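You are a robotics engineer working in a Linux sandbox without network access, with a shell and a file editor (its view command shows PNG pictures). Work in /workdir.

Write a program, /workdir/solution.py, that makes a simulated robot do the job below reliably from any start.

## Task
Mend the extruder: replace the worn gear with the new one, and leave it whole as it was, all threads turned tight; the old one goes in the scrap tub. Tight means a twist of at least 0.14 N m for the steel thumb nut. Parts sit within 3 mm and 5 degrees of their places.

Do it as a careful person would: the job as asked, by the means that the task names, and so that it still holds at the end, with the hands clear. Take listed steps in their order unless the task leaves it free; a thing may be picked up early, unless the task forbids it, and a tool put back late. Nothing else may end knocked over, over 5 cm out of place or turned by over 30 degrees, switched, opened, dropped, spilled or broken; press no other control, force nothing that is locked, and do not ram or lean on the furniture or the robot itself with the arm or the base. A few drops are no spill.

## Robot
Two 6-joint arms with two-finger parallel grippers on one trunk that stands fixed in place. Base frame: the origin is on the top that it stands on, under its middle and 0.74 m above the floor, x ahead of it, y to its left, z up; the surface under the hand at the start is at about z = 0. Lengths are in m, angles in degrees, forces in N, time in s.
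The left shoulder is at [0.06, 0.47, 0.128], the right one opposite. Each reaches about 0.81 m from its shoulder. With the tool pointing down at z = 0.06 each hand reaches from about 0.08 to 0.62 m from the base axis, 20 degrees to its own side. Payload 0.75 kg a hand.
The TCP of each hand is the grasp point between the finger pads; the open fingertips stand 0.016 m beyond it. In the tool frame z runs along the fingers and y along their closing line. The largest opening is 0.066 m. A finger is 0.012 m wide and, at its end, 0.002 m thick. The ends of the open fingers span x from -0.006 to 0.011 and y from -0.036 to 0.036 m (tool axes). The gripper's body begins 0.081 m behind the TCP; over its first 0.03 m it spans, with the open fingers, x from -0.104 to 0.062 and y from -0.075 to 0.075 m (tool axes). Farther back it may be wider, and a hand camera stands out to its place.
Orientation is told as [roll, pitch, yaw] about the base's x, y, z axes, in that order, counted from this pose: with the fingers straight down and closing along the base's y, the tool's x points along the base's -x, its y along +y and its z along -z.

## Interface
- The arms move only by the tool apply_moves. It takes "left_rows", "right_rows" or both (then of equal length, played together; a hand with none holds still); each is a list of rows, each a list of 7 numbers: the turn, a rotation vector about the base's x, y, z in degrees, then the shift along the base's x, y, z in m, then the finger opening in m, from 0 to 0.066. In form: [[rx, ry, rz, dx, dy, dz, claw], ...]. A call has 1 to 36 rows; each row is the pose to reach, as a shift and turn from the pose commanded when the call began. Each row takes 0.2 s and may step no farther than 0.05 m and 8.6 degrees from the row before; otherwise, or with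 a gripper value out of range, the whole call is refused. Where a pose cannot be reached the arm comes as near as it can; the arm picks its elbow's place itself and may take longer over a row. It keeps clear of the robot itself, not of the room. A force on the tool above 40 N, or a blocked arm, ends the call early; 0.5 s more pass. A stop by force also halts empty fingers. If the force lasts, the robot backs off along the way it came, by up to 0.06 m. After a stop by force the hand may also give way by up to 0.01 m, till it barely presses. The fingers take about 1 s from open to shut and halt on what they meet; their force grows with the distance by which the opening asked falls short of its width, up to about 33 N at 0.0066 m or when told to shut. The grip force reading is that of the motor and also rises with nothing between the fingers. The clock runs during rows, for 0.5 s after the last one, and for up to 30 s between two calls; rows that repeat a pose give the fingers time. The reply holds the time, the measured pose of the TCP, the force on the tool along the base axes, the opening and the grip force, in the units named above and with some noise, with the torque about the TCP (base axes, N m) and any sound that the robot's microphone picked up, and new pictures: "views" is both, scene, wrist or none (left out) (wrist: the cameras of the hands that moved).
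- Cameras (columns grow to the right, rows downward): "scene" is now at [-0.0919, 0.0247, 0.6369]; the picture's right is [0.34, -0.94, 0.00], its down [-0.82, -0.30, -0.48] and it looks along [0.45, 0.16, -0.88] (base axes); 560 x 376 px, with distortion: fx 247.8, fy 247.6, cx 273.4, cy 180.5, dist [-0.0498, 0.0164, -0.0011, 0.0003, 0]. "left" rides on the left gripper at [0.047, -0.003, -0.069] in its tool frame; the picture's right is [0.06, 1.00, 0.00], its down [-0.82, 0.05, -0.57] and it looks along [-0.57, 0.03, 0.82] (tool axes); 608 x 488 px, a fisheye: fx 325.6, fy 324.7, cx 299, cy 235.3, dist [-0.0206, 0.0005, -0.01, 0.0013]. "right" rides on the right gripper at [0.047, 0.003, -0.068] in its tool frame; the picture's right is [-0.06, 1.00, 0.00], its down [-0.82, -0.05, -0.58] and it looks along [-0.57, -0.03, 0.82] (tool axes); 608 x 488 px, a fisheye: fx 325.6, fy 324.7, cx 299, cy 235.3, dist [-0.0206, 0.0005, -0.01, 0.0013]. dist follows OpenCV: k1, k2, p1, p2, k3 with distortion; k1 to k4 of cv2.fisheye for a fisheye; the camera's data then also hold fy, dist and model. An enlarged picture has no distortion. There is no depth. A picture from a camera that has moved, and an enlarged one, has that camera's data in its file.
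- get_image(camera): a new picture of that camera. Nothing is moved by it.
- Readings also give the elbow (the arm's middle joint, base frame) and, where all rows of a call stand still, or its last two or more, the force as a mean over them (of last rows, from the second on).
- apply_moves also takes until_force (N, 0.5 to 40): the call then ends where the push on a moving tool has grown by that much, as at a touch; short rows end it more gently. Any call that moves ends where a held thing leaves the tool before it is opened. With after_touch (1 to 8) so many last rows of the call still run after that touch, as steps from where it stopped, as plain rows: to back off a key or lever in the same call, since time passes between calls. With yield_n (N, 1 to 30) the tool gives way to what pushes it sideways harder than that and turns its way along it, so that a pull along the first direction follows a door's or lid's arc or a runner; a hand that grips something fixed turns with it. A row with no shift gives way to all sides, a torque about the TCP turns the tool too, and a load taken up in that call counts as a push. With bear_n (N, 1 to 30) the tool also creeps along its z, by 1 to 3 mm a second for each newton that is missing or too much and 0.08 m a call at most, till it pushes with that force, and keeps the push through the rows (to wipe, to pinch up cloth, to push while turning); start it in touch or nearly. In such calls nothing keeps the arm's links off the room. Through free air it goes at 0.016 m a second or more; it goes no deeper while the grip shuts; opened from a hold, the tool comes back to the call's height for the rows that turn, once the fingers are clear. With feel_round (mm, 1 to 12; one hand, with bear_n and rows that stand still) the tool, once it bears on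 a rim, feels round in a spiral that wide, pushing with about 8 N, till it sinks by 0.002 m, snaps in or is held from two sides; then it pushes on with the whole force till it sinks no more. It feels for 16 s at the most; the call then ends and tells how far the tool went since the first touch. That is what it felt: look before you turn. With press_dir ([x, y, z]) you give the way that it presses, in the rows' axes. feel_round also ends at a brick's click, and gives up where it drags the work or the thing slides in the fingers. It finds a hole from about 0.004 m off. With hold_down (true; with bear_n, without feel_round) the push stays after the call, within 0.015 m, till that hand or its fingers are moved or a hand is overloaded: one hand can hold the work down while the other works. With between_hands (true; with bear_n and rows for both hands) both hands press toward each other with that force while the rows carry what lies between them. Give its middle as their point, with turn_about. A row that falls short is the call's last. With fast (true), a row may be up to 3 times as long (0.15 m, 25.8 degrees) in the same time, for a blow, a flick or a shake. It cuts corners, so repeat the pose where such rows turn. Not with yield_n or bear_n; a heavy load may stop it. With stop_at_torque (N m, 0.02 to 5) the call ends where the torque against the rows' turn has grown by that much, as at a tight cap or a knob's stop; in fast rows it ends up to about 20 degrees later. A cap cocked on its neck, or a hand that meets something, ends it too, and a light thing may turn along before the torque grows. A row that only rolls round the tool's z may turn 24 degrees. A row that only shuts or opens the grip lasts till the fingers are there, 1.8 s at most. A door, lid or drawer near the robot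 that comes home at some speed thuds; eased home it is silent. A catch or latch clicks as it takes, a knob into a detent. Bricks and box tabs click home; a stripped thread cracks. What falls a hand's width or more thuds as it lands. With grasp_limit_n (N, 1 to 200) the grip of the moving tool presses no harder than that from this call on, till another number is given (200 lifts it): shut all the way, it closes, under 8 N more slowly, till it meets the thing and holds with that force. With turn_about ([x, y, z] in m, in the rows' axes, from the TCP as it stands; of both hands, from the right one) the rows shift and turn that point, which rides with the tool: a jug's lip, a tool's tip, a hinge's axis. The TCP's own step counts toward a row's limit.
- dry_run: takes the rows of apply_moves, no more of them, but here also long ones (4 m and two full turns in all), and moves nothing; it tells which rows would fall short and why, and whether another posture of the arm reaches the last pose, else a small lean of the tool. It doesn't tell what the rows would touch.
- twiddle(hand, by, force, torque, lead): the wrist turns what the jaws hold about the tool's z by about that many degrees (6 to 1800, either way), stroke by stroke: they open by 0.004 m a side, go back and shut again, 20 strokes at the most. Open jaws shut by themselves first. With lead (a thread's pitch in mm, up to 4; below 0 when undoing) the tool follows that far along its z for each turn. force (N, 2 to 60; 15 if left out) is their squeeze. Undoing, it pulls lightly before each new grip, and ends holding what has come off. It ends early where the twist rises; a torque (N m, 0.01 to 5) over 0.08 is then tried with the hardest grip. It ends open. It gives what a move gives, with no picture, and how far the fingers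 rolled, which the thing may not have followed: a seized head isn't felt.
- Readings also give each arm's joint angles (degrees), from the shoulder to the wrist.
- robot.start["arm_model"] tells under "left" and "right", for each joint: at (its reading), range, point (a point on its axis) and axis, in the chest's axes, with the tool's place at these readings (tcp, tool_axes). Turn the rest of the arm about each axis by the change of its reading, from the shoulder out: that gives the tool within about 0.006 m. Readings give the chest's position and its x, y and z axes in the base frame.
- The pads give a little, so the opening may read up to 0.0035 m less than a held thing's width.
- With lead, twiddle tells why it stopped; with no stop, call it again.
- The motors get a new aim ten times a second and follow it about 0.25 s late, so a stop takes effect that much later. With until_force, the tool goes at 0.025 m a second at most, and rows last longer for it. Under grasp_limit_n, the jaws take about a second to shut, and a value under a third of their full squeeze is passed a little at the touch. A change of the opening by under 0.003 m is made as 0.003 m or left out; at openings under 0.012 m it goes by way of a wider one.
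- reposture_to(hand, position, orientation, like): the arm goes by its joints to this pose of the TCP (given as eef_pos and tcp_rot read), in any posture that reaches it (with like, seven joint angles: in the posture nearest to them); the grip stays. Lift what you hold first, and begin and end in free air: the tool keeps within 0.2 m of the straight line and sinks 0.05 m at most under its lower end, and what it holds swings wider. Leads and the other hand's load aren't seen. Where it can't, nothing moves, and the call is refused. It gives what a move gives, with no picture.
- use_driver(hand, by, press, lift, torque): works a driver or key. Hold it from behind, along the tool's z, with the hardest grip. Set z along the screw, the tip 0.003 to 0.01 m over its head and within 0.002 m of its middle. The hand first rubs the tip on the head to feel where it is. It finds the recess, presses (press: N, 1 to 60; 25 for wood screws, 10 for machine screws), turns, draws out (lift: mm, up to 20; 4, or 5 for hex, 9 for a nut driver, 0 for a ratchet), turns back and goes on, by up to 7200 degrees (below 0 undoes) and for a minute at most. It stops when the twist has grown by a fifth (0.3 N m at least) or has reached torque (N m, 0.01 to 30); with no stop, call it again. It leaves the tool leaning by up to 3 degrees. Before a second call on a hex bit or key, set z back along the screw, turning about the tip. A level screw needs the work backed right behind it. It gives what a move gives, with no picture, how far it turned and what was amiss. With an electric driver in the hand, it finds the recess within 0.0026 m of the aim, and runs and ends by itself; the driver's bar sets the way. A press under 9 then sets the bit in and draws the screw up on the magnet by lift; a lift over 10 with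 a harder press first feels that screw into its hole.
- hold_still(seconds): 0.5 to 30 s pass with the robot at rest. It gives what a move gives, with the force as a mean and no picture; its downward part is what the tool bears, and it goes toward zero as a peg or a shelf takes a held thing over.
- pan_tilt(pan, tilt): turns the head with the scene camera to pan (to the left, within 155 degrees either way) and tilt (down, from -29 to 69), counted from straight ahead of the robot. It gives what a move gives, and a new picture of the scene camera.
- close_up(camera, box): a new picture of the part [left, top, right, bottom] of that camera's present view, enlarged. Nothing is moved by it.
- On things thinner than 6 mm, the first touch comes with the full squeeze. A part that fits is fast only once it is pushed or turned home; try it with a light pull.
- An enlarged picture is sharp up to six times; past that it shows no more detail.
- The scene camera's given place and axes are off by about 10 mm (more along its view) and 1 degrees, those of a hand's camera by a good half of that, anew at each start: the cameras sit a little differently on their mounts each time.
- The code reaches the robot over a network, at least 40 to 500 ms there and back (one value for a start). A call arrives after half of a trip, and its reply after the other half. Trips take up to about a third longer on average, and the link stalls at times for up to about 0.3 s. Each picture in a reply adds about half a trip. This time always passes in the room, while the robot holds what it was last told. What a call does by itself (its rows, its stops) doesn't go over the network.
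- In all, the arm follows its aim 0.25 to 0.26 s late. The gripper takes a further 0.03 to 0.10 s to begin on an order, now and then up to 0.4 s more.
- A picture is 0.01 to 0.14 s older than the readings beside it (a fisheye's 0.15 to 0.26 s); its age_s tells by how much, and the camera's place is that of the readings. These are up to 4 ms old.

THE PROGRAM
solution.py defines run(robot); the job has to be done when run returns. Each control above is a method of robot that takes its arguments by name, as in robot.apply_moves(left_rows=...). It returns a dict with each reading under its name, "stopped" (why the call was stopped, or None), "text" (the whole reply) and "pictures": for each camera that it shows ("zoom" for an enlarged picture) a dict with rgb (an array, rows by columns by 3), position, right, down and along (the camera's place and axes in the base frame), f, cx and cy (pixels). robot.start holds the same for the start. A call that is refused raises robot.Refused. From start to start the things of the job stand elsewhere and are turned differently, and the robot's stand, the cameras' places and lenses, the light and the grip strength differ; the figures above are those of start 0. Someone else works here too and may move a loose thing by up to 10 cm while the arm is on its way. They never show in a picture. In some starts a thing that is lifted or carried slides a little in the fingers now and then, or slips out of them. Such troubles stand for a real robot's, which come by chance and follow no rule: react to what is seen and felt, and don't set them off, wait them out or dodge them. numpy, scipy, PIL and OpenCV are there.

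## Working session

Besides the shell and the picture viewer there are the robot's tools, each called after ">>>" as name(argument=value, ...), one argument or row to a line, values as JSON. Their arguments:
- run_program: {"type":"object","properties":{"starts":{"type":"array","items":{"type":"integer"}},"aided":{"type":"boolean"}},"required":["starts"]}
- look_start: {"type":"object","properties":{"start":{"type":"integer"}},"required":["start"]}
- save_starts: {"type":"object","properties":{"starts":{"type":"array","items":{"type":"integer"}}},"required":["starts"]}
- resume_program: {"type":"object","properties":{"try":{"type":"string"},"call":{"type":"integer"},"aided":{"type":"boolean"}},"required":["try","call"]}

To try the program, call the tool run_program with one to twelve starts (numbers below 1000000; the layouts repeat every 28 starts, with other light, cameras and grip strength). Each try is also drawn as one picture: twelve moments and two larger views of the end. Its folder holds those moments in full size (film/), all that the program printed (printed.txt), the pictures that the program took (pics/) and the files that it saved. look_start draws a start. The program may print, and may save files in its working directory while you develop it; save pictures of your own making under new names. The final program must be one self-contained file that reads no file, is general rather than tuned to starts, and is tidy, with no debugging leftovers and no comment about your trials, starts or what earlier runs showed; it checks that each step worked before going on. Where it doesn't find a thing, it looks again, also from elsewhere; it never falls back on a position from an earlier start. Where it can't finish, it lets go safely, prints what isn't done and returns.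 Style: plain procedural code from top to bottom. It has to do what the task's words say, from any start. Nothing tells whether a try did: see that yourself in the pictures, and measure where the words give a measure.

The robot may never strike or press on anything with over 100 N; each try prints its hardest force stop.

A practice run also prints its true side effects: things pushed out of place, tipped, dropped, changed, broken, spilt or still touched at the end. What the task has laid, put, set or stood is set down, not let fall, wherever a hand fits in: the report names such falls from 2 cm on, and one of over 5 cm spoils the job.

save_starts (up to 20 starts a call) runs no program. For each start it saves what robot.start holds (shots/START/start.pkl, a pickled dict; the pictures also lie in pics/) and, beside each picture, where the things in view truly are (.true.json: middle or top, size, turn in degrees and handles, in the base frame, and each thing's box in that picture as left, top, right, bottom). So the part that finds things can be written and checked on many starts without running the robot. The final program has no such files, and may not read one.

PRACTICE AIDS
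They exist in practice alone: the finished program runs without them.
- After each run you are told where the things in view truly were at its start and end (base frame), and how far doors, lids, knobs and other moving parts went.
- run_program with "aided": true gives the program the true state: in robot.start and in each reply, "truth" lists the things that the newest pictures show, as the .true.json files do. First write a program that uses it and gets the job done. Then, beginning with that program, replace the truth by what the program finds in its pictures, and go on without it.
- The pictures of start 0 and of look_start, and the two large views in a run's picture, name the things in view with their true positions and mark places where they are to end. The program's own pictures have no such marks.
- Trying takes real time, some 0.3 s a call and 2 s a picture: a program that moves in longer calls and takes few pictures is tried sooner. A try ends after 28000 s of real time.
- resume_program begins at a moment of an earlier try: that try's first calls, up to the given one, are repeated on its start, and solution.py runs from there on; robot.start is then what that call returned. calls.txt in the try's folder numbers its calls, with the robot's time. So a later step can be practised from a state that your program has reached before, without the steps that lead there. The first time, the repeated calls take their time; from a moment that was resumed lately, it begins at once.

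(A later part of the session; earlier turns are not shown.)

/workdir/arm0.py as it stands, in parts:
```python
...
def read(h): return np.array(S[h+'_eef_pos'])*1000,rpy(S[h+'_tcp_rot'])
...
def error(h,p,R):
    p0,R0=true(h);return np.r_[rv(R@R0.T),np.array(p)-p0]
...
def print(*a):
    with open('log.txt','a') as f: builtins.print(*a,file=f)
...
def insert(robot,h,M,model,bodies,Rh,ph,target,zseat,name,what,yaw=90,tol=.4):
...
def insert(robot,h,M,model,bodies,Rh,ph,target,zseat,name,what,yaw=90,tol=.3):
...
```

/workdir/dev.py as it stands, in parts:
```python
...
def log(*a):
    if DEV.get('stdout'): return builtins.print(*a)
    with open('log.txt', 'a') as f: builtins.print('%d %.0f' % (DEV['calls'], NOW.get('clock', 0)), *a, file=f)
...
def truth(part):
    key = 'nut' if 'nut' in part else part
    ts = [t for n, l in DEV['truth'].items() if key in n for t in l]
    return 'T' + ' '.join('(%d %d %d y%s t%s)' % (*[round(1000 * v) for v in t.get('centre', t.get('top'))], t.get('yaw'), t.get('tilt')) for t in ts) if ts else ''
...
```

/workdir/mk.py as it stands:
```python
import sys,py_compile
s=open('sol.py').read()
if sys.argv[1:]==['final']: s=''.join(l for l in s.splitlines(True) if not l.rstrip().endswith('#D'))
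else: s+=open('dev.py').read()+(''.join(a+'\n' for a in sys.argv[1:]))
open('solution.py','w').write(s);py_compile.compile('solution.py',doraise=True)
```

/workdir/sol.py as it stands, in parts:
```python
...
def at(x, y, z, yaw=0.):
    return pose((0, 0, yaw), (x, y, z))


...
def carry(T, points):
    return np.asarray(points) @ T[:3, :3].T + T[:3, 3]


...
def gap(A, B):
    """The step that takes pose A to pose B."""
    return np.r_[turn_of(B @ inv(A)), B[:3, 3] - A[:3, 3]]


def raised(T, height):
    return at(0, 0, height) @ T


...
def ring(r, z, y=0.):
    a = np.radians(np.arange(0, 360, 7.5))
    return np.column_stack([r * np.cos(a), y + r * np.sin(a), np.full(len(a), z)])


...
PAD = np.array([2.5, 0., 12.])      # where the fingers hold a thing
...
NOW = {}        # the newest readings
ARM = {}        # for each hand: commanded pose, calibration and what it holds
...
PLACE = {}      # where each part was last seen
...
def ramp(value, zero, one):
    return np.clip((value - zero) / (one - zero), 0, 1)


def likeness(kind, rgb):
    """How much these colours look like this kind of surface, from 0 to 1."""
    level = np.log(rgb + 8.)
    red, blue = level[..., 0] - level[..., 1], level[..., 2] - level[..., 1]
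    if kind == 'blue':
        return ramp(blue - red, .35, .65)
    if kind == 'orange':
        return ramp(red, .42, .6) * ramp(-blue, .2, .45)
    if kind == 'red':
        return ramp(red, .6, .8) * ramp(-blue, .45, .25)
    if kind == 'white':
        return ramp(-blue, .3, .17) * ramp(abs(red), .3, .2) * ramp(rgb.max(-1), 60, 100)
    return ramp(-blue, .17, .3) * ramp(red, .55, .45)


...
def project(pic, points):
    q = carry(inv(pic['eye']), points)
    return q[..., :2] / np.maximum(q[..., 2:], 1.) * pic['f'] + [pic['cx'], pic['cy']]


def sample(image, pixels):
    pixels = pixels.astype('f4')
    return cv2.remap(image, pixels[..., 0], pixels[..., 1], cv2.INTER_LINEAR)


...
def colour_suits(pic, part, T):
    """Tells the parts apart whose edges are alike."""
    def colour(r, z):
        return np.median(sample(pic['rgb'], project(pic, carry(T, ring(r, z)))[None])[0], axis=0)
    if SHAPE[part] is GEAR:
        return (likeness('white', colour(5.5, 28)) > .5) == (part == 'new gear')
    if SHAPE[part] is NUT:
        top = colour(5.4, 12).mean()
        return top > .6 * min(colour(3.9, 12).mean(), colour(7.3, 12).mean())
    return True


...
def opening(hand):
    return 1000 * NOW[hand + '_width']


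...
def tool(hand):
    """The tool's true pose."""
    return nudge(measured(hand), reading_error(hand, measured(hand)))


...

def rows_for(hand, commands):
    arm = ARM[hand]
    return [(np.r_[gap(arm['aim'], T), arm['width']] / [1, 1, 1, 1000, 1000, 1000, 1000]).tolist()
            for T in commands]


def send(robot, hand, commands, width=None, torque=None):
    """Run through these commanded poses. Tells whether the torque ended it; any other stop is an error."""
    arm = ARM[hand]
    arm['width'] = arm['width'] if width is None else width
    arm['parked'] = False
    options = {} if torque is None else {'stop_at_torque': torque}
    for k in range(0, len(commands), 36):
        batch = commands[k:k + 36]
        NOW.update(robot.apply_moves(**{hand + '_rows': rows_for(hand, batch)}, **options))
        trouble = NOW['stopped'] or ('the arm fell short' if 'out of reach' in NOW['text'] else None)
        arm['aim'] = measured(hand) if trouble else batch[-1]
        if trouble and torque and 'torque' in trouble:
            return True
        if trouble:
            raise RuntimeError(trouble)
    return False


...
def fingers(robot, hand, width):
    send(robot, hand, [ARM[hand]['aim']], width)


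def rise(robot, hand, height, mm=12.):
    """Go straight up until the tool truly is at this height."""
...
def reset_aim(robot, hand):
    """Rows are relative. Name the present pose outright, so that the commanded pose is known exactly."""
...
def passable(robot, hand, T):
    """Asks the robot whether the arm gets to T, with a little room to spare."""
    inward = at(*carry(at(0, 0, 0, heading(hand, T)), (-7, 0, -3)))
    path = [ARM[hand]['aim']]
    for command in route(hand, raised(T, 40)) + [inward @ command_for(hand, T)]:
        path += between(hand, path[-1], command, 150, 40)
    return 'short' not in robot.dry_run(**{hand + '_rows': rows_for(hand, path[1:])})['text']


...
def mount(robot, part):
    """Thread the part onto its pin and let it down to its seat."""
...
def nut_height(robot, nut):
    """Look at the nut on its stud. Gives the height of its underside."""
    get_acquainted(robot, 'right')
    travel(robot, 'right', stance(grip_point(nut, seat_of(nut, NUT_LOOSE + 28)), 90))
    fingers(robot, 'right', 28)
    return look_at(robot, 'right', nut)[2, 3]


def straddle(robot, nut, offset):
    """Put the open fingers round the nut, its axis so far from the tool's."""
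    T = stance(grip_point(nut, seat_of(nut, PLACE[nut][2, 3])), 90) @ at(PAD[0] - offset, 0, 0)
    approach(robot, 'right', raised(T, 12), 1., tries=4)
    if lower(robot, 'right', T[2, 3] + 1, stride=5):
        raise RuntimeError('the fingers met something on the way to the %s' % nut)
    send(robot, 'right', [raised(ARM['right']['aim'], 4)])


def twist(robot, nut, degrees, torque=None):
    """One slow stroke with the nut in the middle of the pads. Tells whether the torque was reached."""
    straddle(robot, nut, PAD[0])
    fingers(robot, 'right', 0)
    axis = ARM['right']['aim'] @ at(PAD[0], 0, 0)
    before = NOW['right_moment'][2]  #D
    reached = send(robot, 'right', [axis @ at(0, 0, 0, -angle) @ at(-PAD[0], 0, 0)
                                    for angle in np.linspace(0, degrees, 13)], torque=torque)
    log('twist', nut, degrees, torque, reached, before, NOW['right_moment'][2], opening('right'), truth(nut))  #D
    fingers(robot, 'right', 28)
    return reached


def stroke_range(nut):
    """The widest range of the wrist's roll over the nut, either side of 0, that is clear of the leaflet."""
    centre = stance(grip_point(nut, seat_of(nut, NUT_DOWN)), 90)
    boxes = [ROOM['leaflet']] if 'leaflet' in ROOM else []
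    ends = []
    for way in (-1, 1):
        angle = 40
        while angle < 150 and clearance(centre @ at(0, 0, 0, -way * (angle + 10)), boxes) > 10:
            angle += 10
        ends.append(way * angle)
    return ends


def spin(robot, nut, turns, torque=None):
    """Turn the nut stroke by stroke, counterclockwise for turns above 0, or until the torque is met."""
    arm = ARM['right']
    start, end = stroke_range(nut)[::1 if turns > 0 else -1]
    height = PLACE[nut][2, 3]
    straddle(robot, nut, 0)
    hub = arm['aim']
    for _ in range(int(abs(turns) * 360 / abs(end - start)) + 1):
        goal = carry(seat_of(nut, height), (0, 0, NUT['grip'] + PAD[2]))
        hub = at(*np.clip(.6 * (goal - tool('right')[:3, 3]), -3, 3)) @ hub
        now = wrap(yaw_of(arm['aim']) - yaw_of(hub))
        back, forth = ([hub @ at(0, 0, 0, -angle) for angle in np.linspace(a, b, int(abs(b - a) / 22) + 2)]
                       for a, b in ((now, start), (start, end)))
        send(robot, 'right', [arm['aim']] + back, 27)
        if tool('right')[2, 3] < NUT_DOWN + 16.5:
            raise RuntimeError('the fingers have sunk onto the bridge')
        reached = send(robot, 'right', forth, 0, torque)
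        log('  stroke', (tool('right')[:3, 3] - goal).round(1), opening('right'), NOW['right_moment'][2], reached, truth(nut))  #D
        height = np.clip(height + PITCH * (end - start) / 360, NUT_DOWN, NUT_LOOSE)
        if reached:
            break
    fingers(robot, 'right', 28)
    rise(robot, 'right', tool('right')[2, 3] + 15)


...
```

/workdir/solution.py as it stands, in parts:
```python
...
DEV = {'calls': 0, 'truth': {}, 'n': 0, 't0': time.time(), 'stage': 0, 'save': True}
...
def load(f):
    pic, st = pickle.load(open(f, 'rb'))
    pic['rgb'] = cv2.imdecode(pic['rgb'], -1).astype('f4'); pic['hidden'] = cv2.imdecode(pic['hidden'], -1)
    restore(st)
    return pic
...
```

```bash
cd /workdir; awk '/STAGE mount new/{f=1} f' runs/024_start35/log.txt | cut -c1-150 | sed -n '1,32p' | grep -v lower; echo; awk '/STAGE mount new/{f=1} f' runs/024_start28/log.txt | grep -v -E '^\S+ \S+   (lower|fit)' | cut -c1-140 | head -105
```

```text
282 510 ==== STAGE mount new gear real 337
283 510 choose right (29.5 -307.0 36.5 y100.0 t0.0) roll -1 room 82.2
286 521   approach [ 0.62  0.17 -0.33 -0.43  0.62 -4.5 ]
287 521 bearings right 327 0.78 change [-0.03 -0.03 -0.04  0.2  -0.04  0.16]
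291 529   fit new gear (31.4 -310.4 -0.1 y-0.6 t0.3) 212 0.92 True
291 529 look new gear (31.4 -310.4 -0.1 y-0.6 t0.3) T(27 -296 14 y119.0 t0)
292 532   approach [ 0.2   0.01 -0.09 -1.36 -0.29 -6.92]
293 532   fit new gear (31.5 -310.6 0.3 y-0.7 t0.3) 192 0.77 True
293 532 look new gear (31.5 -310.6 0.3 y-0.7 t0.3) T(27 -296 14 y119.0 t0)
294 535   approach [ 0.28  0.12 -0.39 -1.03 -1.72 -6.77]
295 538   approach [ 0.28  0.13  0.11 -0.33  1.18  0.13]
296 541   approach [ 0.37  0.15  0.01  0.27  0.18 -1.67]
301 546 gripped new gear 14.8 [-0.3 -0.2 -0.2  0.4 -0.7 -0.6] 23.8
305 558   approach [ 0.59 -0.08 -0.09 -0.56  0.03 -3.98]
306 558   fit new gear (101.9 -41.6 112.5 y-10.9 t0.7) 177 0.86 False
306 558   fit new gear (101.6 -40.1 119.1 y-10.1 t3.1) 41 0.21 True
306 558   fit new gear (101.1 -35.2 113.4 y-11.1 t2.7) 34 0.18 True
306 558   fit new gear (101.6 -37.3 110.9 y-7.9 t7.3) 40 0.22 True
306 558   fit new gear (101.8 -36.7 106.4 y-8.9 t0.1) 61 0.32 False
306 558   fit new gear (102.4 -39.1 117.3 y-8.6 t1.8) 28 0.14 True
306 558   fit new gear (101.8 -40.0 113.1 y-12.4 t3.7) 150 0.72 False
306 558   fit new gear (101.9 -41.6 112.5 y-11.7 t0.7) 181 0.88 False
306 558   fit new gear (101.9 -41.6 112.5 y-9.1 t0.7) 181 0.88 False
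306 558   fit new gear (101.9 -40.7 112.9 y-13.2 t1.7) 165 0.8 False
306 558   fit new gear (101.9 -41.6 112.5 y-11.9 t0.7) 181 0.88 False
306 558   fit new gear (101.9 -41.6 112.5 y-11.1 t0.7) 177 0.86 False
306 558   fit new gear (100.9 -41.4 104.6 y-9.0 t2.4) 49 0.24 False
306 558   fit new gear (99.0 -46.5 118.6 y-11.3 t6.7) 91 0.41 False

262 533 ==== STAGE mount new gear real 346
266 533 choose left (17.4 123.9 36.5 y-80.0 t0.0) roll 17 room 30.0
269 546   approach [-0.81 -0.13 -0.2   0.23 -0.22 -3.71]
270 546 bearings left 290 0.83 change [ 0.03  0.17 -0.27  0.61 -0.41  0.27]
274 554 look new gear (15.4 125.1 0.7 y-0.2 t0.5) T(9 126 14 y-104.0 t0)
275 557   approach [-0.55  0.04 -0.25  0.33 -1.04 -6.17]
276 557 look new gear (15.7 125.3 1.2 y-0.0 t0.7) T(9 126 14 y-104.0 t0)
277 561   approach [-0.47  0.15 -0.35  0.11 -0.65 -5.99]
278 564   approach [-0.46  0.15  0.05  0.21  0.05 -0.39]
282 568 gripped new gear 14.9 [ 0.5 -0.2 -0.1 -0.2 -0.4  0.6] 31.9
286 580   approach [-0.83  0.04 -0.34 -0.   -0.4  -4.15]
287 580 in hand new gear [ 0.08 -0.84  0.47  0.04  0.05  0.02] (100.6 -27.4 112.4 y-9.0 t1.3) T(95 -27 126 y-114.0 t1)
288 583   approach [-0.69 -0.02 -0.24 -0.48 -0.24 -3.7 ]
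289 587   approach [-0.79 -0.02 -0.04  0.31 -1.41  1.99]
290 590   approach [-0.79 -0.02 -0.04  0.11 -0.01 -0.81]
296 597 thread new gear 0 True T(95 -28 103 y-114.0 t1)
306 609 seat new gear 8.4 T(95 -28 70 y-114.0 t2)
313 617 seat new gear 0.1 T(95 -28 62 y-112.0 t1)
317 622 bearings left 219 0.77 change [-0.06 -0.12  0.24 -0.38  0.15  0.26]
317 622 look new gear (100.3 -28.1 48.4 y-5.1 t0.3) T(95 -28 62 y-112.0 t0)
317 622 ==== STAGE mount bearing real 418
321 631 choose right (-26.1 -181.9 18.8 y110.0 t0.0) roll 3 room 19.8
324 641   approach [ 0.52  0.01 -0.21 -0.75 -0.37 -5.18]
325 641 bearings right 333 0.76 change [-0.02  0.02 -0.02  0.27 -0.35 -0.22]
329 649 look bearing (-25.1 -184.4 -0.0 y29.0 t0.3) T(-31 -182 4 y-59.0 t0)
330 653   approach [ 0.34  0.21 -0.19 -0.5  -0.32 -7.18]
331 653 look bearing (-24.6 -184.5 0.4 y29.0 t0.3) T(-31 -182 4 y-59.0 t0)
332 656   approach [ 0.22  0.27 -0.3  -1.06 -0.53 -7.03]
333 659   approach [ 0.21  0.27  0.1   0.94 -0.63 -0.03]
337 664 gripped bearing 14.7 [-0.1 -0.  -0.2 -0.4  0.5 -0.4] 31.8
341 676   approach [ 0.45  0.09 -0.29 -0.89  0.3  -4.32]
342 676 in hand bearing [ 0.39  0.05  0.75 -0.24 -0.04 -0.33] (101.2 -28.9 112.2 y10.2 t0.1) T(96 -28 116 y-80.0 t1)
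343 680   approach [ 0.55  0.05 -0.38 -0.51  0.34 -5.35]
344 683   approach [ 0.54  0.04  0.32 -0.17 -0.07  0.45]
349 689 thread bearing 0 True T(95 -27 92 y-80.0 t1)
356 697 seat bearing 0.2 T(95 -27 80 y-80.0 t0)
360 701 bearings right 277 0.77 change [-0.02  0.08 -0.05  0.15  0.2   0.03]
360 701 look bearing (100.6 -28.4 77.0 y9.5 t0.2) T(95 -28 80 y-80.0 t0)
360 701 ==== STAGE mount bridge real 480
361 701 choose right (22.8 -157.4 19.3 y90.1 t0.0) roll -7 room 24.4
364 708   approach [ 0.65  0.11 -0.24 -0.85  0.88 -2.69]
365 708 bearings right 262 0.72 change [ 0.06 -0.03 -0.05  0.12 -0.22  0.43]
369 716 look bridge (22.5 -159.9 0.5 y0.0 t0.1) T(16 -158 5 y-88.0 t0)
370 719   approach [-0.03  0.01 -0.2  -0.65 -0.09 -6.3 ]
371 719 look bridge (23.0 -160.0 0.5 y-0.1 t0.3) T(16 -158 5 y-88.0 t0)
372 723   approach [ 0.27  0.11 -0.29 -0.46 -0.23 -5.81]
373 726   approach [ 0.46  0.11  0.12  0.14  0.07 -0.31]
377 731 gripped bridge 23.099999999999998 [-0.5 -0.2 -0.1  0.3 -0.8  0. ] 32.1
381 743   approach [ 0.47  0.12 -0.3  -0.49  0.03 -4.5 ]
382 743 in hand bridge [ 0.17 -0.27 -0.11  0.36 -0.38  0.43] (101.5 -21.3 126.9 y-0.7 t0.5) T(96 -21 131 y-90.0 t1)
383 746   approach [ 0.2   0.1  -0.29 -0.81  0.03 -4.75]
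384 749   approach [0.79 0.08 0.12 0.31 0.72 0.63]
385 752   approach [ 0.49 -0.01  0.01 -0.96  0.03  0.24]
386 756   approach [ 0.59 -0.01 -0.18  0.73 -0.14 -0.86]
387 759   approach [ 0.59 -0.01  0.12 -0.06  0.36  0.44]
391 764 thread bridge 0 True T(95 -20 108 y-90.0 t1)
400 774 seat bridge 0.3 T(95 -19 90 y-90.0 t0)
404 779 bearings right 453 0.9 change [ 0.02  0.14  0.08 -0.22  0.02 -0.39]
404 779 look bridge (100.7 -20.2 85.1 y-1.0 t0.1) T(95 -19 90 y-90.0 t0)
404 779 ==== STAGE screw_down right nut real 542
405 779 choose right (-34.3 -134.5 19.3 y110.0 t0.0) roll 4 room 51.5
410 790   approach [ 0.47 -0.   -0.27 -0.5   0.29 -6.12]
411 790 bearings right 429 0.91 change [ 0.09 -0.21  0.17 -0.19 -0.37 -0.13]
415 798 look right nut (-33.0 -137.1 -0.5 y29.2 t0.4) T(40 -264 6 y79.0 t0) (-39 -135 6 y163.0 t0)
416 801   approach [ 0.38  0.25 -0.23 -0.14 -0.47 -6.66]
417 801 look right nut (-32.8 -137.3 -0.4 y29.2 t0.4) T(40 -264 6 y79.0 t0) (-39 -135 6 y163.0 t0)
418 805   approach [ 0.19  0.18 -0.34 -0.05  0.18 -6.45]
419 808   approach [ 0.47  0.28  0.07 -0.65 -0.12  0.55]
423 813 gripped right nut 16.6 [-0.4 -0.1 -0.3  0.5  0.5 -0.8] 31.9
427 824   approach [ 0.4   0.07 -0.22 -1.04  0.21 -5.75]
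428 824 in hand right nut [-0.51 -0.4  -0.03  0.75 -0.56  0.29] (101.6 -75.6 128.1 y9.7 t1.0) T(40 -264 6 y79.0 t0) (97 -74 134 y143.0 t1)
429 827   approach [ 0.32  0.07 -0.34 -0.9   0.61 -5.33]
430 830   approach [ 0.4  -0.03  0.16  0.06  0.04  0.67]
435 836 thread right nut 0 True T(40 -264 6 y79.0 t0) (95 -73 108 y143.0 t2)
441 843 seat right nut -0.7 T(40 -264 6 y79.0 t0) (95 -74 106 y143.0 t0)
445 848 bearings right 364 0.92 change [-0.04  0.15 -0.06  0.02  0.05 -0.09]
445 848 look right nut (99.9 -75.3 99.7 y9.1 t0.2) T(40 -264 6 y79.0 t0) (95 -74 106 y143.0 t0)
448 851 bearings right 357 0.9 change [ 0.    0.    0.1   0.11 -0.26 -0.06]
448 851 look right nut (99.9 -75.4 99.9 y9.1 t0.1) T(40 -264 6 y79.0 t0) (95 -74 106 y143.0 t0)
449 854   approach [ 0.49 -0.04 -0.37 -0.85 -0.13 -6.04]
450 857   approach [ 0.28 -0.05 -0.07 -0.05  0.37  0.16]
456 868   stroke [ 1.2 -2.1 -0.1] 16.6 0.09 False T(40 -264 6 y79.0 t0) (95 -74 105 y-156.0 t0)
458 877   stroke [ 0.3 -0.8  0. ] 16.6 0.06 False T(40 -264 6 y79.0 t0) (95 -74 104 y-96.0 t0)
460 887   stroke [ 0.  -0.5  0.7] 16.6 0.02 False T(40 -264 6 y79.0 t0) (95 -74 104 y-32.0 t0)
462 895   stroke [-0.2  0.3  0.6] 16.299999999999997 0.03 False T(40 -264 6 y79.0 t0) (95 -74 103 y32.0 t0)
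464 904   stroke [-0.6  0.5  0.7] 16.6 0.03 False T(40 -264 6 y79.0 t0) (95 -74 102 y90.0 t0)
466 914   stroke [-0.6  0.6  0.1] 16.6 -0.02 False T(40 -264 6 y79.0 t0) (95 -74 102 y156.0 t0)
468 923   stroke [ 0.  -0.1 -0.1] 16.6 -0.03 False T(40 -264 6 y79.0 t0) (95 -74 101 y-141.0 t0)
470 927   TEXT ['stopped in row 7 (right hand): the torque grew by the amount asked; the commanded pose is now the measured one']
470 930   stroke [ 0.1 -0.4  0.5] 16.5 -0.13 True T(40 -264 6 y79.0 t0) (95 -74 101 y128.0 t0)
476 939 bearings right 350 0.9 change [ 0.03 -0.11 -0.04 -0.    0.1   0.26]
476 939 look right nut (99.9 -75.4 95.2 y9.1 t0.2) T(40 -264 6 y79.0 t0) (95 -74 101 y128.0 t0)
477 942   approach [ -0.24   0.56  -1.44  -1.14  -1.74 -12.76]
478 945   approach [-0.37  0.76 -0.04 -0.14  0.06  0.74]
484 956 twist right nut -60 0.2 False 0.01 0.22 16.6 T(40 -264 6 y79.0 t0) (95 -74 101 y119.0 t0)
486 962   approach [ -0.55   0.76  -1.35  -1.04  -1.64 -13.06]
487 965   approach [-0.26  0.66 -0.04 -0.74  0.06  0.74]
493 976 twist right nut -60 0.2 False 0.03 0.25 16.5 T(40 -264 6 y79.0 t0) (95 -74 101 y117.0 t0)
495 982   approach [ -0.45   0.86  -1.45  -1.14  -1.44 -12.56]
496 985   approach [-0.57  0.76  0.05 -0.64  0.26  0.04]
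502 996 twist right nut -60 0.2 False -0.01 0.16 16.6 T(40 -264 6 y79.0 t0) (95 -74 101 y115.0 t0)
504 1002   approach [ -0.25   0.96  -1.64  -1.14  -1.74 -12.76]
505 1005   approach [-0.27  0.96  0.26  0.16 -0.14  0.84]
511 1011   TEXT ['stopped in row 11 (right hand): the torque grew by the amount asked; the commanded pose is now the measured one']
511 1016 twist right nut -60 0.18 True 0.03 -0.1 16.8 T(40 -264 6 y79.0 t0) (95 -74 101 y114.0 t0)
```

```bash
cd /workdir && grep -E 'twist right nut -|TROUBLE|stroke' runs/024_start28/log.txt | awk '$1>466' | sed 's/T(40 -264 6 y79.0 t0) //' | cut -c1-110 | head -50; awk '$1>=296 && $1<=313' runs/024_start28/log.txt | cut -c1-100;  awk '$1>=430 && $1<=441' runs/024_start28/log.txt | cut -c1-100
```

```text
468 923   stroke [ 0.  -0.1 -0.1] 16.6 -0.03 False (95 -74 101 y-141.0 t0)
470 930   stroke [ 0.1 -0.4  0.5] 16.5 -0.13 True (95 -74 101 y128.0 t0)
484 956 twist right nut -60 0.2 False 0.01 0.22 16.6 (95 -74 101 y119.0 t0)
493 976 twist right nut -60 0.2 False 0.03 0.25 16.5 (95 -74 101 y117.0 t0)
502 996 twist right nut -60 0.2 False -0.01 0.16 16.6 (95 -74 101 y115.0 t0)
511 1016 twist right nut -60 0.18 True 0.03 -0.1 16.8 (95 -74 101 y114.0 t0)
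520 1035 twist right nut -60 0.18 False 0.01 0.15 16.6 (95 -74 101 y113.0 t0)
529 1055 twist right nut -60 0.18 False 0.06 0.16 16.6 (95 -74 101 y112.0 t0)
538 1075 twist right nut -60 0.16 False -0.01 0.16 16.6 (95 -74 101 y110.0 t0)
547 1096 twist right nut -60 0.16 False 0.03 0.05 16.6 (95 -74 101 y109.0 t0)
556 1115 twist right nut -60 0.16 False -0.01 0.12 16.6 (95 -74 101 y108.0 t0)
565 1136 twist right nut -60 0.16 False -0.01 0.14 16.6 (95 -74 101 y107.0 t0)
566 1137 TROUBLE screw_down right nut the right nut does not get tight (95 -74 101 y107.0 t0)
581 1165 twist right nut -60 0.2 False 0.07 0.09 16.8 (95 -74 101 y106.0 t0)
590 1185 twist right nut -60 0.2 False 0.04 0.13 16.8 (95 -74 101 y105.0 t0)
599 1205 twist right nut -60 0.2 False -0.02 0.17 16.8 (95 -74 101 y104.0 t0)
608 1225 twist right nut -60 0.18 False 0.01 0.17 16.8 (95 -74 101 y103.0 t0)
618 1246 twist right nut -60 0.18 False 0.01 0.15 16.8 (95 -74 101 y103.0 t0)
627 1266 twist right nut -60 0.18 False 0.0 0.17 16.8 (95 -74 101 y102.0 t0)
636 1286 twist right nut -60 0.16 False 0.06 0.15 16.8 (95 -74 101 y101.0 t0)
645 1306 twist right nut -60 0.16 False 0.06 0.16 16.8 (95 -74 101 y100.0 t0)
654 1325 twist right nut -60 0.16 False 0.04 0.21 16.8 (95 -74 101 y99.0 t0)
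663 1346 twist right nut -60 0.16 False 0.05 0.23 16.8 (95 -74 101 y98.0 t0)
664 1347 TROUBLE screw_down right nut the right nut does not get tight (95 -74 101 y98.0 t0)
679 1375 twist right nut -60 0.2 False 0.04 0.25 16.8 (95 -74 101 y98.0 t0)
688 1396 twist right nut -60 0.2 False 0.05 0.27 16.8 (95 -74 101 y97.0 t0)
697 1415 twist right nut -60 0.2 False 0.12 0.23 16.8 (95 -74 101 y96.0 t0)
706 1434 twist right nut -60 0.18 False 0.0 0.2 16.8 (95 -74 101 y95.0 t0)
715 1454 twist right nut -60 0.18 False 0.0 0.24 16.8 (95 -74 101 y95.0 t0)
724 1473 twist right nut -60 0.18 False 0.02 0.24 16.8 (95 -74 101 y94.0 t0)
733 1493 twist right nut -60 0.16 True 0.04 -0.08 16.8 (95 -74 101 y94.0 t0)
742 1513 twist right nut -60 0.16 False -0.01 0.23 16.8 (95 -74 101 y93.0 t0)
751 1532 twist right nut -60 0.16 False 0.01 0.22 16.8 (95 -74 101 y92.0 t0)
760 1553 twist right nut -60 0.16 False 0.03 0.23 16.6 (95 -74 101 y92.0 t0)
761 1554 TROUBLE screw_down right nut the right nut does not get tight (95 -74 101 y92.0 t0)
775 1582 twist right nut -60 0.2 False -0.03 0.25 16.6 (95 -74 101 y91.0 t0)
784 1601 twist right nut -60 0.2 False 0.03 0.25 16.6 (95 -74 101 y91.0 t0)
793 1621 twist right nut -60 0.2 False 0.02 0.27 16.6 (95 -74 101 y90.0 t0)
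802 1641 twist right nut -60 0.18 False 0.07 0.25 16.6 (95 -74 101 y89.0 t0)
811 1662 twist right nut -60 0.18 False 0.05 0.23 16.6 (95 -74 101 y89.0 t0)
820 1682 twist right nut -60 0.18 False 0.06 0.24 16.6 (95 -74 101 y88.0 t0)
829 1702 twist right nut -60 0.16 False 0.03 0.19 16.6 (95 -74 101 y88.0 t0)
838 1722 twist right nut -60 0.16 False 0.03 0.25 16.6 (95 -74 101 y87.0 t0)
847 1740 twist right nut -60 0.16 True 0.02 -0.08 16.8 (95 -74 101 y87.0 t0)
856 1758 twist right nut -60 0.16 False 0.01 0.22 16.6 (95 -74 101 y87.0 t0)
857 1759 TROUBLE screw_down right nut the right nut does not get tight (95 -74 101 y87.0 t0)
872 1787 twist right nut -60 0.2 False -0.04 0.2 16.6 (95 -74 101 y87.0 t0)
881 1807 twist right nut -60 0.2 False 0.1 0.21 16.6 (95 -74 101 y86.0 t0)
890 1827 twist right nut -60 0.2 False 0.0 0.19 16.6 (95 -74 101 y86.0 t0)
899 1847 twist right nut -60 0.18 False 0.01 0.19 16.6 (95 -74 101 y86.0 t0)
296 597   lower [100.7 -28.5  88.9] [-1.6 -1.2  3. ] [-0.2, -2.3, 4.3]
296 597 thread new gear 0 True T(95 -28 103 y-114.0 t1)
297 598   lower [100.8 -28.4  85.2] [-1.7 -1.3  2.7] [0.8, -0.8, 6.3]
298 599   lower [100.7 -28.1  80.7] [-1.6 -1.6  3.2] [0.9, -0.9, 5.6]
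299 600   lower [100.9 -27.9  75.7] [-1.8 -1.9  4.2] [0.9, 1.6, 3.4]
300 602   lower [100.8 -28.2  73.4] [-1.7 -1.6  2.5] [0.8, -1.7, 5.2]
301 603   lower [100.8 -28.1  69.1] [-1.7 -1.7  2.8] [0.7, -1.5, 5.2]
302 604   lower [101.  -28.2  65.2] [-1.9 -1.6  2.7] [1.3, -1.1, 5.0]
303 605   lower [101.  -28.   61.1] [-1.9 -1.8  2.8] [0.6, -0.7, 5.0]
304 606   lower [100.9 -28.1  57.2] [-1.8 -1.7  2.7] [0.4, -1.3, 7.3]
305 607   lower [101.  -28.1  56.5] [-1.9 -1.7 -0.6] [0.1, -6.2, 13.8]
306 609   lower [101.2 -28.3  56.4] [-2.  -1.8 -4.5] [-0.4, -3.2, 18.3]
306 609 seat new gear 8.4 T(95 -28 70 y-114.0 t2)
308 611   lower [101.1 -28.7  55.8] [-2.1 -1.4 -2.9] [0.5, 1.2, 11.5]
309 612   lower [100.9 -28.4  48.2] [-2.  -1.5  0.7] [-0.5, -0.4, 8.2]
310 613   lower [100.9 -28.4  48.1] [-2.  -1.6 -0.7] [0.5, -8.5, 13.1]
311 615   lower [100.9 -28.5  48.1] [-2.  -1.6 -2.2] [-0.1, -5.5, 15.0]
312 616   lower [100.9 -28.5  48.1] [-2.  -1.6 -3.7] [0.2, 0.4, 16.2]
313 617   lower [100.9 -28.6  48.1] [-2.  -1.5 -5.2] [0.3, -0.5, 18.5]
313 617 seat new gear 0.1 T(95 -28 62 y-112.0 t1)
430 830   approach [ 0.4  -0.03  0.16  0.06  0.04  0.67]
431 832   lower [ 99.7 -74.7 108.2] [0.4 1.  2. ] [0.6, 1.8, 5.3]
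432 833   lower [ 99.9 -74.7 107.4] [0.2 1.  1.3] [0.4, 1.6, 4.8]
433 834   lower [ 99.7 -74.2 106.3] [0.4 0.5 0.9] [0.7, 1.0, 6.2]
434 835   lower [ 99.8 -74.3 105.9] [ 0.3  0.6 -0.2] [0.5, 1.6, 11.9]
435 836   lower [ 99.9 -74.8 102.2] [0.2 1.1 2. ] [0.9, 1.3, 3.9]
435 836 thread right nut 0 True T(40 -264 6 y79.0 t0) (95 -73 108 y143.0 t2)
436 838   lower [100.1 -74.8 101.2] [-0.   1.1  1.5] [0.0, 1.6, 5.0]
437 839   lower [100.  -75.4  99.8] [0.1 1.6 1.4] [0.0, -0.2, 9.1]
438 840   lower [100.  -75.4  99.8] [ 0.1  1.6 -0.1] [1.5, -0.2, 11.2]
439 841   lower [100.1 -75.3  99.8] [-0.   1.6 -1.6] [-0.2, 0.6, 15.2]
440 842   lower [100.1 -75.2  99.7] [-0.   1.5 -3. ] [-1.4, -0.9, 17.5]
441 843   lower [100.1 -75.   99.3] [-0.   1.3 -4.1] [-1.2, -0.1, 16.8]
441 843 seat right nut -0.7 T(40 -264 6 y79.0 t0) (95 -74 106 y143.0 t0)
```

```bash
cd /workdir
python3 - <<'EOF'
s=open('sol.py').read()
a="""        return (likeness('white', colour(5.5, 28)) > .5) == (part == 'new gear')
"""
assert a in s
s=s.replace(a,"""        red, _, blue = colour(14, 18)
        return (blue > .55 * red) == (part == 'new gear')
""")
a="""    if kind == 'white':
        return ramp(-blue, .3, .17) * ramp(abs(red), .3, .2) * ramp(rgb.max(-1), 60, 100)
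"""
assert a in s
s=s.replace(a,'')
s=s.replace("colour(14, 18)","colour(5.5, 28)")
open('sol.py','w').write(s)
EOF
python3 mk.py 'def main(robot):
    pic=load("/workdir/runs/024_start28/k0476_right.pkl"); NOW.update(robot.start); take_bearings(pic,"right")
    nut="right nut"; PLACE[nut]=seat_of(nut,95.2); arm=ARM["right"]
    def show(tag):
        log(tag, "yaw %.1f lag %.1f"%(yaw_of(measured("right")), gap(measured("right"),arm["aim"])[2]), "M", NOW["right_moment"], "F", NOW["right_ft_force"], round(opening("right"),1), (inv(tool("right"))@PLACE[nut])[:3,3].round(1), truth(nut)[-18:])
    for closed in (False,True):
        straddle(robot,nut,PAD[0])
        fingers(robot,"right",0 if closed else 28); show("start")
        axis=arm["aim"]@at(PAD[0],0,0)
        for a in (list(range(4,64,4)) if closed else (4,8,12,20)):
            T=axis@at(0,0,0,a)@at(-PAD[0],0,0)
            send(robot,"right",[T,T,T]); show("a%d"%a)
        fingers(robot,"right",28); show("open")
'
cat > tmp/t.py <<'EOF'
import sys,glob; sys.path.insert(0,'/workdir')
from solution import *
DEV['stdout']=True; DEV['save']=False
for f,T in (('024_start35/k0306_right',at(101.9,-41.6,112.5)),('024_start35/k0291_right',at(31.4,-310.4,0)),('023_start35/k0250_left',at(101,-41,48.3)),('023_start28/k0276_left',at(100.7,-28.3,48.3)),('023_start28/k0298_left',at(103.3,246,6)),('023_start28/k0323_left',at(101.2,-27.7,109.5))):
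    pic=load('runs/'+f+'.pkl')
    c=np.median(sample(pic['rgb'], project(pic, carry(T, ring(5.5, 28)))[None])[0], axis=0); print(f,c.round(),(c[2]/c[0]).round(2))
EOF
python3 tmp/t.py
```

```text
024_start35/k0306_right [76. 71. 61.] 0.81
024_start35/k0291_right [156. 147. 127.] 0.81
023_start35/k0250_left [98. 70. 45.] 0.46
023_start28/k0276_left [95. 70. 41.] 0.43
023_start28/k0298_left [102.  75.  45.] 0.44
023_start28/k0323_left [98. 90. 79.] 0.81
```

>>> resume_program(
  try="024_start28",
  call=476,
  aided=true,
)

```text
start 28: the program ran to its end; ended at 992 s after 35 calls; force stops 0; side effects: none; picture: runs/025_start28/film.png
truly, at the start (base frame, m): new gear middle [0.009, 0.126, 0.014], turned -104.0 degrees; gear bridge middle [0.095, -0.02, 0.09], turned -90.0 degrees; steel thumb nut middle [0.095, 0.034, 0.101], turned -90.0 degrees; steel thumb nut middle [0.095, -0.074, 0.101], turned -90.0 degrees; worn gear middle [0.095, -0.028, 0.062], turned -90.0 degrees; scrap tub top [0.095, 0.25, 0.004], turned -90.0 degrees; leaflet middle [0.265, -0.016, 0.142], turned -89.0 degrees; scrap tub middle [0.095, 0.25, 0.015], turned -90.0 degrees
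truly, at the end (base frame, m): new gear middle [0.095, -0.028, 0.062], turned -112.0 degrees; gear bridge middle [0.095, -0.019, 0.09], turned -90.0 degrees; steel thumb nut middle [0.04, -0.264, 0.006], turned 79.0 degrees; steel thumb nut middle [0.095, -0.074, 0.101], turned 117.0 degrees; worn gear middle [0.096, 0.247, 0.018], turned -90.0 degrees; scrap tub top [0.095, 0.25, 0.004], turned -90.0 degrees; leaflet middle [0.265, -0.016, 0.142], turned -89.0 degrees; gear holder middle [0.105, -0.21, 0.009], turned -90.0 degrees; scrap tub middle [0.095, 0.25, 0.015], turned -90.0 degrees
```

```bash
cd /workdir; sed -i 's/return (blue > .55 \* red)/return (blue > .6 * red)/' sol.py; grep -v -E "lower|approach" runs/025_start28/log.txt | cut -c1-150
```

```text
476 939 bearings right 350 0.9 change [ 0.03 -0.11 -0.04 -0.    0.1   0.26]
483 951 start yaw 87.6 lag -1.4 M [0.27, -0.09, 0.02] F [-0.2, -4.3, -0.3] 27.4 [ 1.6  0.6 19.8] -74 101 y128.0 t0)
484 952 a4 yaw 83.9 lag -1.7 M [0.25, -0.09, 0.03] F [0.0, -6.2, -1.1] 27.4 [ 1.1  0.2 19.8] -74 101 y128.0 t0)
485 954 a8 yaw 79.5 lag -1.3 M [-0.13, -0.09, 0.04] F [-0.8, 1.9, 1.4] 27.4 [ 1.1  1.1 19.6] -74 101 y128.0 t0)
486 955 a12 yaw 75.5 lag -1.3 M [-0.16, -0.08, 0.02] F [-0.3, -2.9, 0.4] 27.4 [ 0.2  1.4 19.7] -74 101 y128.0 t0)
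487 956 a20 yaw 67.8 lag -1.6 M [0.01, -0.09, 0.05] F [0.1, -3.4, 0.3] 27.4 [ 0.5  1.5 19.7] -74 101 y128.0 t0)
488 957 open yaw 67.8 lag -1.6 M [0.01, -0.07, 0.06] F [-1.1, -3.6, -0.3] 27.4 [ 0.5  1.5 19.7] -74 101 y128.0 t0)
495 970 start yaw 87.5 lag -1.3 M [0.25, 0.0, -0.02] F [-0.3, -7.9, -0.3] 16.6 [-0.3  0.5 19.9] -74 101 y128.0 t0)
496 971 a4 yaw 84.7 lag -2.5 M [0.16, -0.05, 0.17] F [-0.2, -3.4, -0.1] 16.6 [-0.3  0.5 19.9] -74 101 y126.0 t0)
497 973 a8 yaw 80.5 lag -2.3 M [0.11, -0.1, 0.14] F [-1.1, -3.1, 0.1] 16.5 [-0.2  0.6 19.9] -74 101 y124.0 t0)
498 974 a12 yaw 76.5 lag -2.3 M [0.27, -0.05, 0.17] F [-0.4, -9.6, 0.3] 16.5 [-0.2  0.6 19.9] -74 101 y124.0 t0)
499 976 a16 yaw 72.4 lag -2.2 M [0.13, -0.09, 0.2] F [-0.3, -4.3, 0.4] 16.5 [-0.1  0.8 19.9] -74 101 y123.0 t0)
500 977 a20 yaw 68.4 lag -2.2 M [0.15, 0.03, 0.21] F [0.2, -4.5, -1.4] 16.6 [-0.   0.9 20. ] -74 101 y123.0 t0)
501 978 a24 yaw 64.6 lag -2.4 M [0.16, -0.01, 0.22] F [0.2, -3.6, -0.7] 16.6 [ 0.1  0.8 20. ] -74 101 y122.0 t0)
502 980 a28 yaw 60.6 lag -2.4 M [0.24, -0.03, 0.22] F [-0.7, -9.2, -0.1] 16.6 [-0.2  0.9 20. ] -74 101 y122.0 t0)
503 981 a32 yaw 56.6 lag -2.4 M [0.15, 0.1, 0.16] F [0.3, -4.0, -0.7] 16.8 [-0.1  1.  20. ] -74 101 y120.0 t0)
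504 982 a36 yaw 52.8 lag -2.6 M [0.24, -0.14, 0.21] F [-1.8, -5.4, -0.5] 16.8 [ 0.   1.1 20. ] -74 101 y119.0 t0)
505 984 a40 yaw 48.7 lag -2.5 M [0.17, -0.06, 0.18] F [-0.7, -4.5, 0.7] 16.9 [ 0.2  1.2 20. ] -74 101 y119.0 t0)
506 985 a44 yaw 44.6 lag -2.4 M [0.28, -0.06, 0.17] F [-1.3, -4.0, 0.4] 16.8 [ 0.4  1.2 20. ] -74 101 y118.0 t0)
507 987 a48 yaw 40.0 lag -1.8 M [0.09, 0.26, 0.06] F [-1.6, -3.2, 0.4] 16.8 [-0.1  1.2 20. ] -74 101 y118.0 t0)
508 988 a52 yaw 36.5 lag -2.3 M [0.23, -0.06, 0.14] F [-1.1, -4.7, -0.1] 16.6 [ 0.1  1.2 20. ] -74 101 y118.0 t0)
509 989 a56 yaw 32.6 lag -2.4 M [0.31, -0.04, 0.2] F [-1.0, -5.3, -0.6] 16.6 [ 0.3  1.3 20. ] -74 101 y118.0 t0)
510 991 a60 yaw 28.8 lag -2.6 M [-0.04, -0.08, 0.2] F [0.6, 0.3, 1.4] 16.6 [ 0.4  1.3 20.1] -74 101 y117.0 t0)
511 992 open yaw 27.4 lag -1.2 M [0.08, -0.08, 0.0] F [-1.2, -3.4, -0.6] 27.6 [ 1.3  1.8 19.8] -74 101 y117.0 t0)
511 992 END real 498
```

```bash
cd /workdir && sed -n 2,8p runs/025_start28/log.txt | cut -c1-120; awk '$1>=489 && $1<=495' runs/025_start28/log.txt | cut -c1-120; echo; awk '$1>=18 && $1<=34' runs/024_start35/log.txt | cut -c1-120
```

```text
477 942   approach [ -0.25   0.66  -1.44  -1.04  -1.74 -12.6 ]
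478 945   approach [-0.27  0.56 -0.04  0.06  0.16  0.7 ]
479 947   lower [ 99.7 -72.1 121.8] [ 0.3 -1.4 -5.7] [0.5, 0.8, 4.5]
480 948   lower [ 99.7 -72.6 116.4] [ 0.3 -0.9 -5.2] [-0.5, 1.1, 3.9]
481 949   lower [100.1 -72.3 115.3] [-0.1 -1.2 -5.6] [0.7, 1.0, 4.7]
483 951 start yaw 87.6 lag -1.4 M [0.27, -0.09, 0.02] F [-0.2, -4.3, -0.3] 27.4 [ 1.6  0.6 19.8] -74 101 y128.0 t0)
484 952 a4 yaw 83.9 lag -1.7 M [0.25, -0.09, 0.03] F [0.0, -6.2, -1.1] 27.4 [ 1.1  0.2 19.8] -74 101 y128.0 t0)
489 961   approach [ -0.45   0.76  -1.45  -1.14  -1.84 -11.8 ]
490 964   approach [-0.57  0.76  0.05 -0.34  0.36 -0.5 ]
491 966   lower [100.1 -72.3 122.1] [-0.2 -1.3 -5.2] [0.0, 1.4, 6.4]
492 967   lower [100.3 -72.1 117. ] [-0.4 -1.5 -5.1] [0.5, 1.4, 3.9]
493 968   lower [100.1 -72.9 115.1] [-0.2 -0.7 -4.7] [0.2, 1.8, 4.3]
495 970 start yaw 87.5 lag -1.3 M [0.25, 0.0, -0.02] F [-0.3, -7.9, -0.3] 16.6 [-0.3  0.5 19.9] -74 101 y128.0 t0)

18 35   approach [ 0.52 -0.17 -0.05 -0.47 -1.52  1.04]
19 38   approach [ 0.51 -0.17  0.05 -0.27 -0.92 -0.26]
20 39   lower [100.5 -83.4 121.9] [ 0.5 -0.4  2.2] [-0.3, 1.5, 4.2]
21 40   lower [100.6 -83.8 117.1] [ 0.4 -0.   2.3] [-0.9, 0.3, 4.3]
22 41   lower [100.7 -83.7 115.3] [ 0.3 -0.1  2.6] [0.3, 1.8, 5.2]
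25 46 twist right nut 60 None False 0.02 0.0 16.6 T(95 34 101 y-90.0 t0) (95 -74 101 y-31.0 t0)
27 52   approach [ 0.32  0.03 -0.25 -0.77  0.38 -5.06]
28 54   approach [ 0.41  0.03 -0.05 -0.07  0.28 -0.36]
29 56   lower [100.6 -87.3 122.2] [0.2 0.9 1.8] [-0.3, 0.9, 4.9]
30 56   lower [100.4 -86.6 117.9] [0.4 0.2 1.1] [-0.3, 1.3, 4.7]
31 58   lower [100.3 -86.9 116.1] [0.5 0.5 1.4] [-0.9, 0.9, 4.0]
34 65   stroke [ 0.2 -0.7  0.8] 16.9 -0.06 False T(95 34 101 y-90.0 t0) (95 -74 102 y-90.0 t0)
```

```bash
cd /workdir && python3 - <<'EOF'
s=open('sol.py').read()
def rep(a,b,n=1):
    global s
    assert s.count(a)==n,(s.count(a),a)
    s=s.replace(a,b)
a=s.index('def twist(robot'); b=s.index('def stroke_range')
s=s[:a]+'''def twist(robot, nut, degrees, torque=None):
    """One slow stroke with the nut in the middle of the pads. Tells whether the torque was reached.
    The fingers shut on the way, so that the torque is counted from that of the free wrist."""
    arm = ARM['right']
    straddle(robot, nut, PAD[0])
    axis = arm['aim'] @ at(PAD[0], 0, 0)
    stroke = [axis @ at(0, 0, 0, -angle) @ at(-PAD[0], 0, 0) for angle in np.linspace(0, degrees, 21)[1:]]
    reached = send(robot, 'right', stroke, [24] * 4 + [0] * 16, torque)
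    log('twist', nut, degrees, torque, reached, NOW['right_moment'][2], opening('right'), (inv(tool('right')) @ PLACE[nut])[:3, 3].round(1), truth(nut))  #D
    leave_nut(robot)
    return reached


def leave_nut(robot):
    fingers(robot, 'right', 28)
    rise(robot, 'right', tool('right')[2, 3] + 15)
    reset_aim(robot, 'right')


'''+s[b:]
rep('''    send(robot, 'right', [raised(ARM['right']['aim'], 4)])
''','')
rep("    hub = arm['aim']\n","    hub = raised(arm['aim'], 4)\n")
rep('''            break
    fingers(robot, 'right', 28)
    rise(robot, 'right', tool('right')[2, 3] + 15)
''','''            break
    leave_nut(robot)
''')
a=s.index('def rows_for'); b=s.index("        trouble = NOW['stopped'] or")
s=s[:a]+'''def rows_for(hand, commands, widths):
    return [(np.r_[gap(ARM[hand]['aim'], T), width] / [1, 1, 1, 1000, 1000, 1000, 1000]).tolist()
            for T, width in zip(commands, widths)]


def send(robot, hand, commands, width=None, torque=None):
    """Run through these commanded poses, with one opening or one for each.
    Tells whether the torque ended it; any other stop is an error."""
    arm = ARM[hand]
    widths = np.broadcast_to(arm['width'] if width is None else width, len(commands))
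    arm['width'], arm['parked'] = widths[-1], False
    options = {} if torque is None else {'stop_at_torque': torque}
    for k in range(0, len(commands), 36):
        batch = commands[k:k + 36]
        NOW.update(robot.apply_moves(**{hand + '_rows': rows_for(hand, batch, widths[k:])}, **options))
'''+s[b:]
rep('''    return 'short' not in robot.dry_run(**{hand + '_rows': rows_for(hand, path[1:])})['text']''',
'''    rows = rows_for(hand, path[1:], [ARM[hand]['width']] * len(path))
    return 'short' not in robot.dry_run(**{hand + '_rows': rows})['text']''')
open('sol.py','w').write(s)
EOF
python3 mk.py 'def main(robot):
    pic=load("/workdir/runs/024_start28/k0476_right.pkl"); NOW.update(robot.start); take_bearings(pic,"right")
    nut="right nut"; PLACE[nut]=seat_of(nut,95.2); arm=ARM["right"]; reset_aim(robot,"right")
    for t in (.12,.14,.16,.18,.2,.22,.25,.28,.16,.16,.16,.16,.18,.18,.2,.2): twist(robot,nut,-80,t)
'
```

```text
(no output)
```

>>> resume_program(
  try="024_start28",
  call=476,
  aided=true,
)

```text
start 28: the program ran to its end; ended at 1295 s after 145 calls; force stops 0; side effects: none; picture: runs/026_start28/film.png
truly, at the start (base frame, m): new gear middle [0.009, 0.126, 0.014], turned -104.0 degrees; gear bridge middle [0.095, -0.02, 0.09], turned -90.0 degrees; steel thumb nut middle [0.095, 0.034, 0.101], turned -90.0 degrees; steel thumb nut middle [0.095, -0.074, 0.101], turned -90.0 degrees; worn gear middle [0.095, -0.028, 0.062], turned -90.0 degrees; scrap tub top [0.095, 0.25, 0.004], turned -90.0 degrees; leaflet middle [0.265, -0.016, 0.142], turned -89.0 degrees; scrap tub middle [0.095, 0.25, 0.015], turned -90.0 degrees
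truly, at the end (base frame, m): new gear middle [0.095, -0.028, 0.062], turned -112.0 degrees; gear bridge middle [0.095, -0.019, 0.09], turned -90.0 degrees; steel thumb nut middle [0.04, -0.264, 0.006], turned 79.0 degrees; steel thumb nut middle [0.095, -0.074, 0.101], turned 98.0 degrees; worn gear middle [0.096, 0.247, 0.018], turned -90.0 degrees; scrap tub top [0.095, 0.25, 0.004], turned -90.0 degrees; leaflet middle [0.265, -0.016, 0.142], turned -89.0 degrees; gear holder middle [0.105, -0.21, 0.009], turned -90.0 degrees; scrap tub middle [0.095, 0.25, 0.015], turned -90.0 degrees
```

```bash
cd /workdir; grep -v -E "lower|approach" runs/026_start28/log.txt | sed 's/T(40 -264 6 y79.0 t0) //; s/(right hand).*//' | cut -c1-150
```

```text
476 939 bearings right 350 0.9 change [ 0.03 -0.11 -0.04 -0.    0.1   0.26]
483 957 twist right nut -80 0.12 False 0.21 16.8 [ 5.3  1.2 18.2] (95 -74 101 y119.0 t0)
492 979 twist right nut -80 0.14 False 0.26 16.8 [ 5.7  1.2 17.4] (95 -74 101 y116.0 t0)
501 1002 twist right nut -80 0.16 False 0.23 16.6 [ 5.2  1.  17.2] (95 -74 101 y114.0 t0)
510 1024 twist right nut -80 0.18 False 0.19 16.6 [ 5.4  1.1 17.8] (95 -74 101 y111.0 t0)
519 1047 twist right nut -80 0.2 False 0.16 16.6 [ 5.4  1.1 17.9] (95 -74 101 y110.0 t0)
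528 1070 twist right nut -80 0.22 False 0.11 16.6 [ 5.9  0.9 17.7] (95 -74 101 y108.0 t0)
537 1092 twist right nut -80 0.25 False 0.19 16.5 [ 5.4  1.  17.6] (95 -74 101 y107.0 t0)
546 1113 twist right nut -80 0.28 False 0.17 16.6 [ 6.3  0.9 17.6] (95 -74 101 y106.0 t0)
555 1136 twist right nut -80 0.16 False 0.18 16.6 [ 5.2  1.3 17.3] (95 -74 101 y104.0 t0)
564 1159 twist right nut -80 0.16 False 0.19 16.5 [ 6.5  1.1 17.8] (95 -74 101 y103.0 t0)
573 1180 twist right nut -80 0.16 False 0.16 16.6 [ 5.7  0.9 17.5] (95 -74 101 y102.0 t0)
582 1203 twist right nut -80 0.16 False 0.18 16.6 [ 5.5  1.1 17.7] (95 -74 101 y101.0 t0)
591 1226 twist right nut -80 0.18 False 0.19 16.6 [ 6.2  1.2 17.3] (95 -74 101 y100.0 t0)
600 1248 twist right nut -80 0.18 False 0.21 16.5 [ 6.7  1.  17. ] (95 -74 101 y99.0 t0)
609 1270 twist right nut -80 0.2 False 0.14 16.5 [ 5.5  1.1 16.7] (95 -74 101 y98.0 t0)
618 1291 twist right nut -80 0.2 False 0.2 16.6 [ 5.9  1.2 17.4] (95 -74 101 y98.0 t0)
621 1295 END real 177
```

```bash
cd /workdir && python3 mk.py 'def main(robot):
    pic=load("/workdir/runs/024_start28/k0476_right.pkl"); take_bearings(pic,"right"); NOW.update(robot.start)
    nut="right nut"; PLACE[nut]=seat_of(nut,95.2); arm=ARM["right"]; arm["aim"]=measured("right"); reset_aim(robot,"right")
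    def strokes(d,n,off=1.5):
        straddle(robot,nut,off); hub=arm["aim"]
        for k in range(n):
            send(robot,"right",[hub,hub]+[hub@at(0,0,0,-a) for a in np.linspace(0,d,5)[1:]],[0]*6)
            log("stroke",d,NOW["right_moment"][2],round(opening("right"),1),(inv(tool("right")) @ PLACE[nut])[:3, 3].round(1),truth(nut)[-18:])
            send(robot,"right",[arm["aim"]]+[hub@at(0,0,0,-d/2),hub],25)
        leave_nut(robot)
    for k in range(4): strokes(20,4)
    for k in range(3): strokes(-20,4)
'
```

```text
(no output)
```

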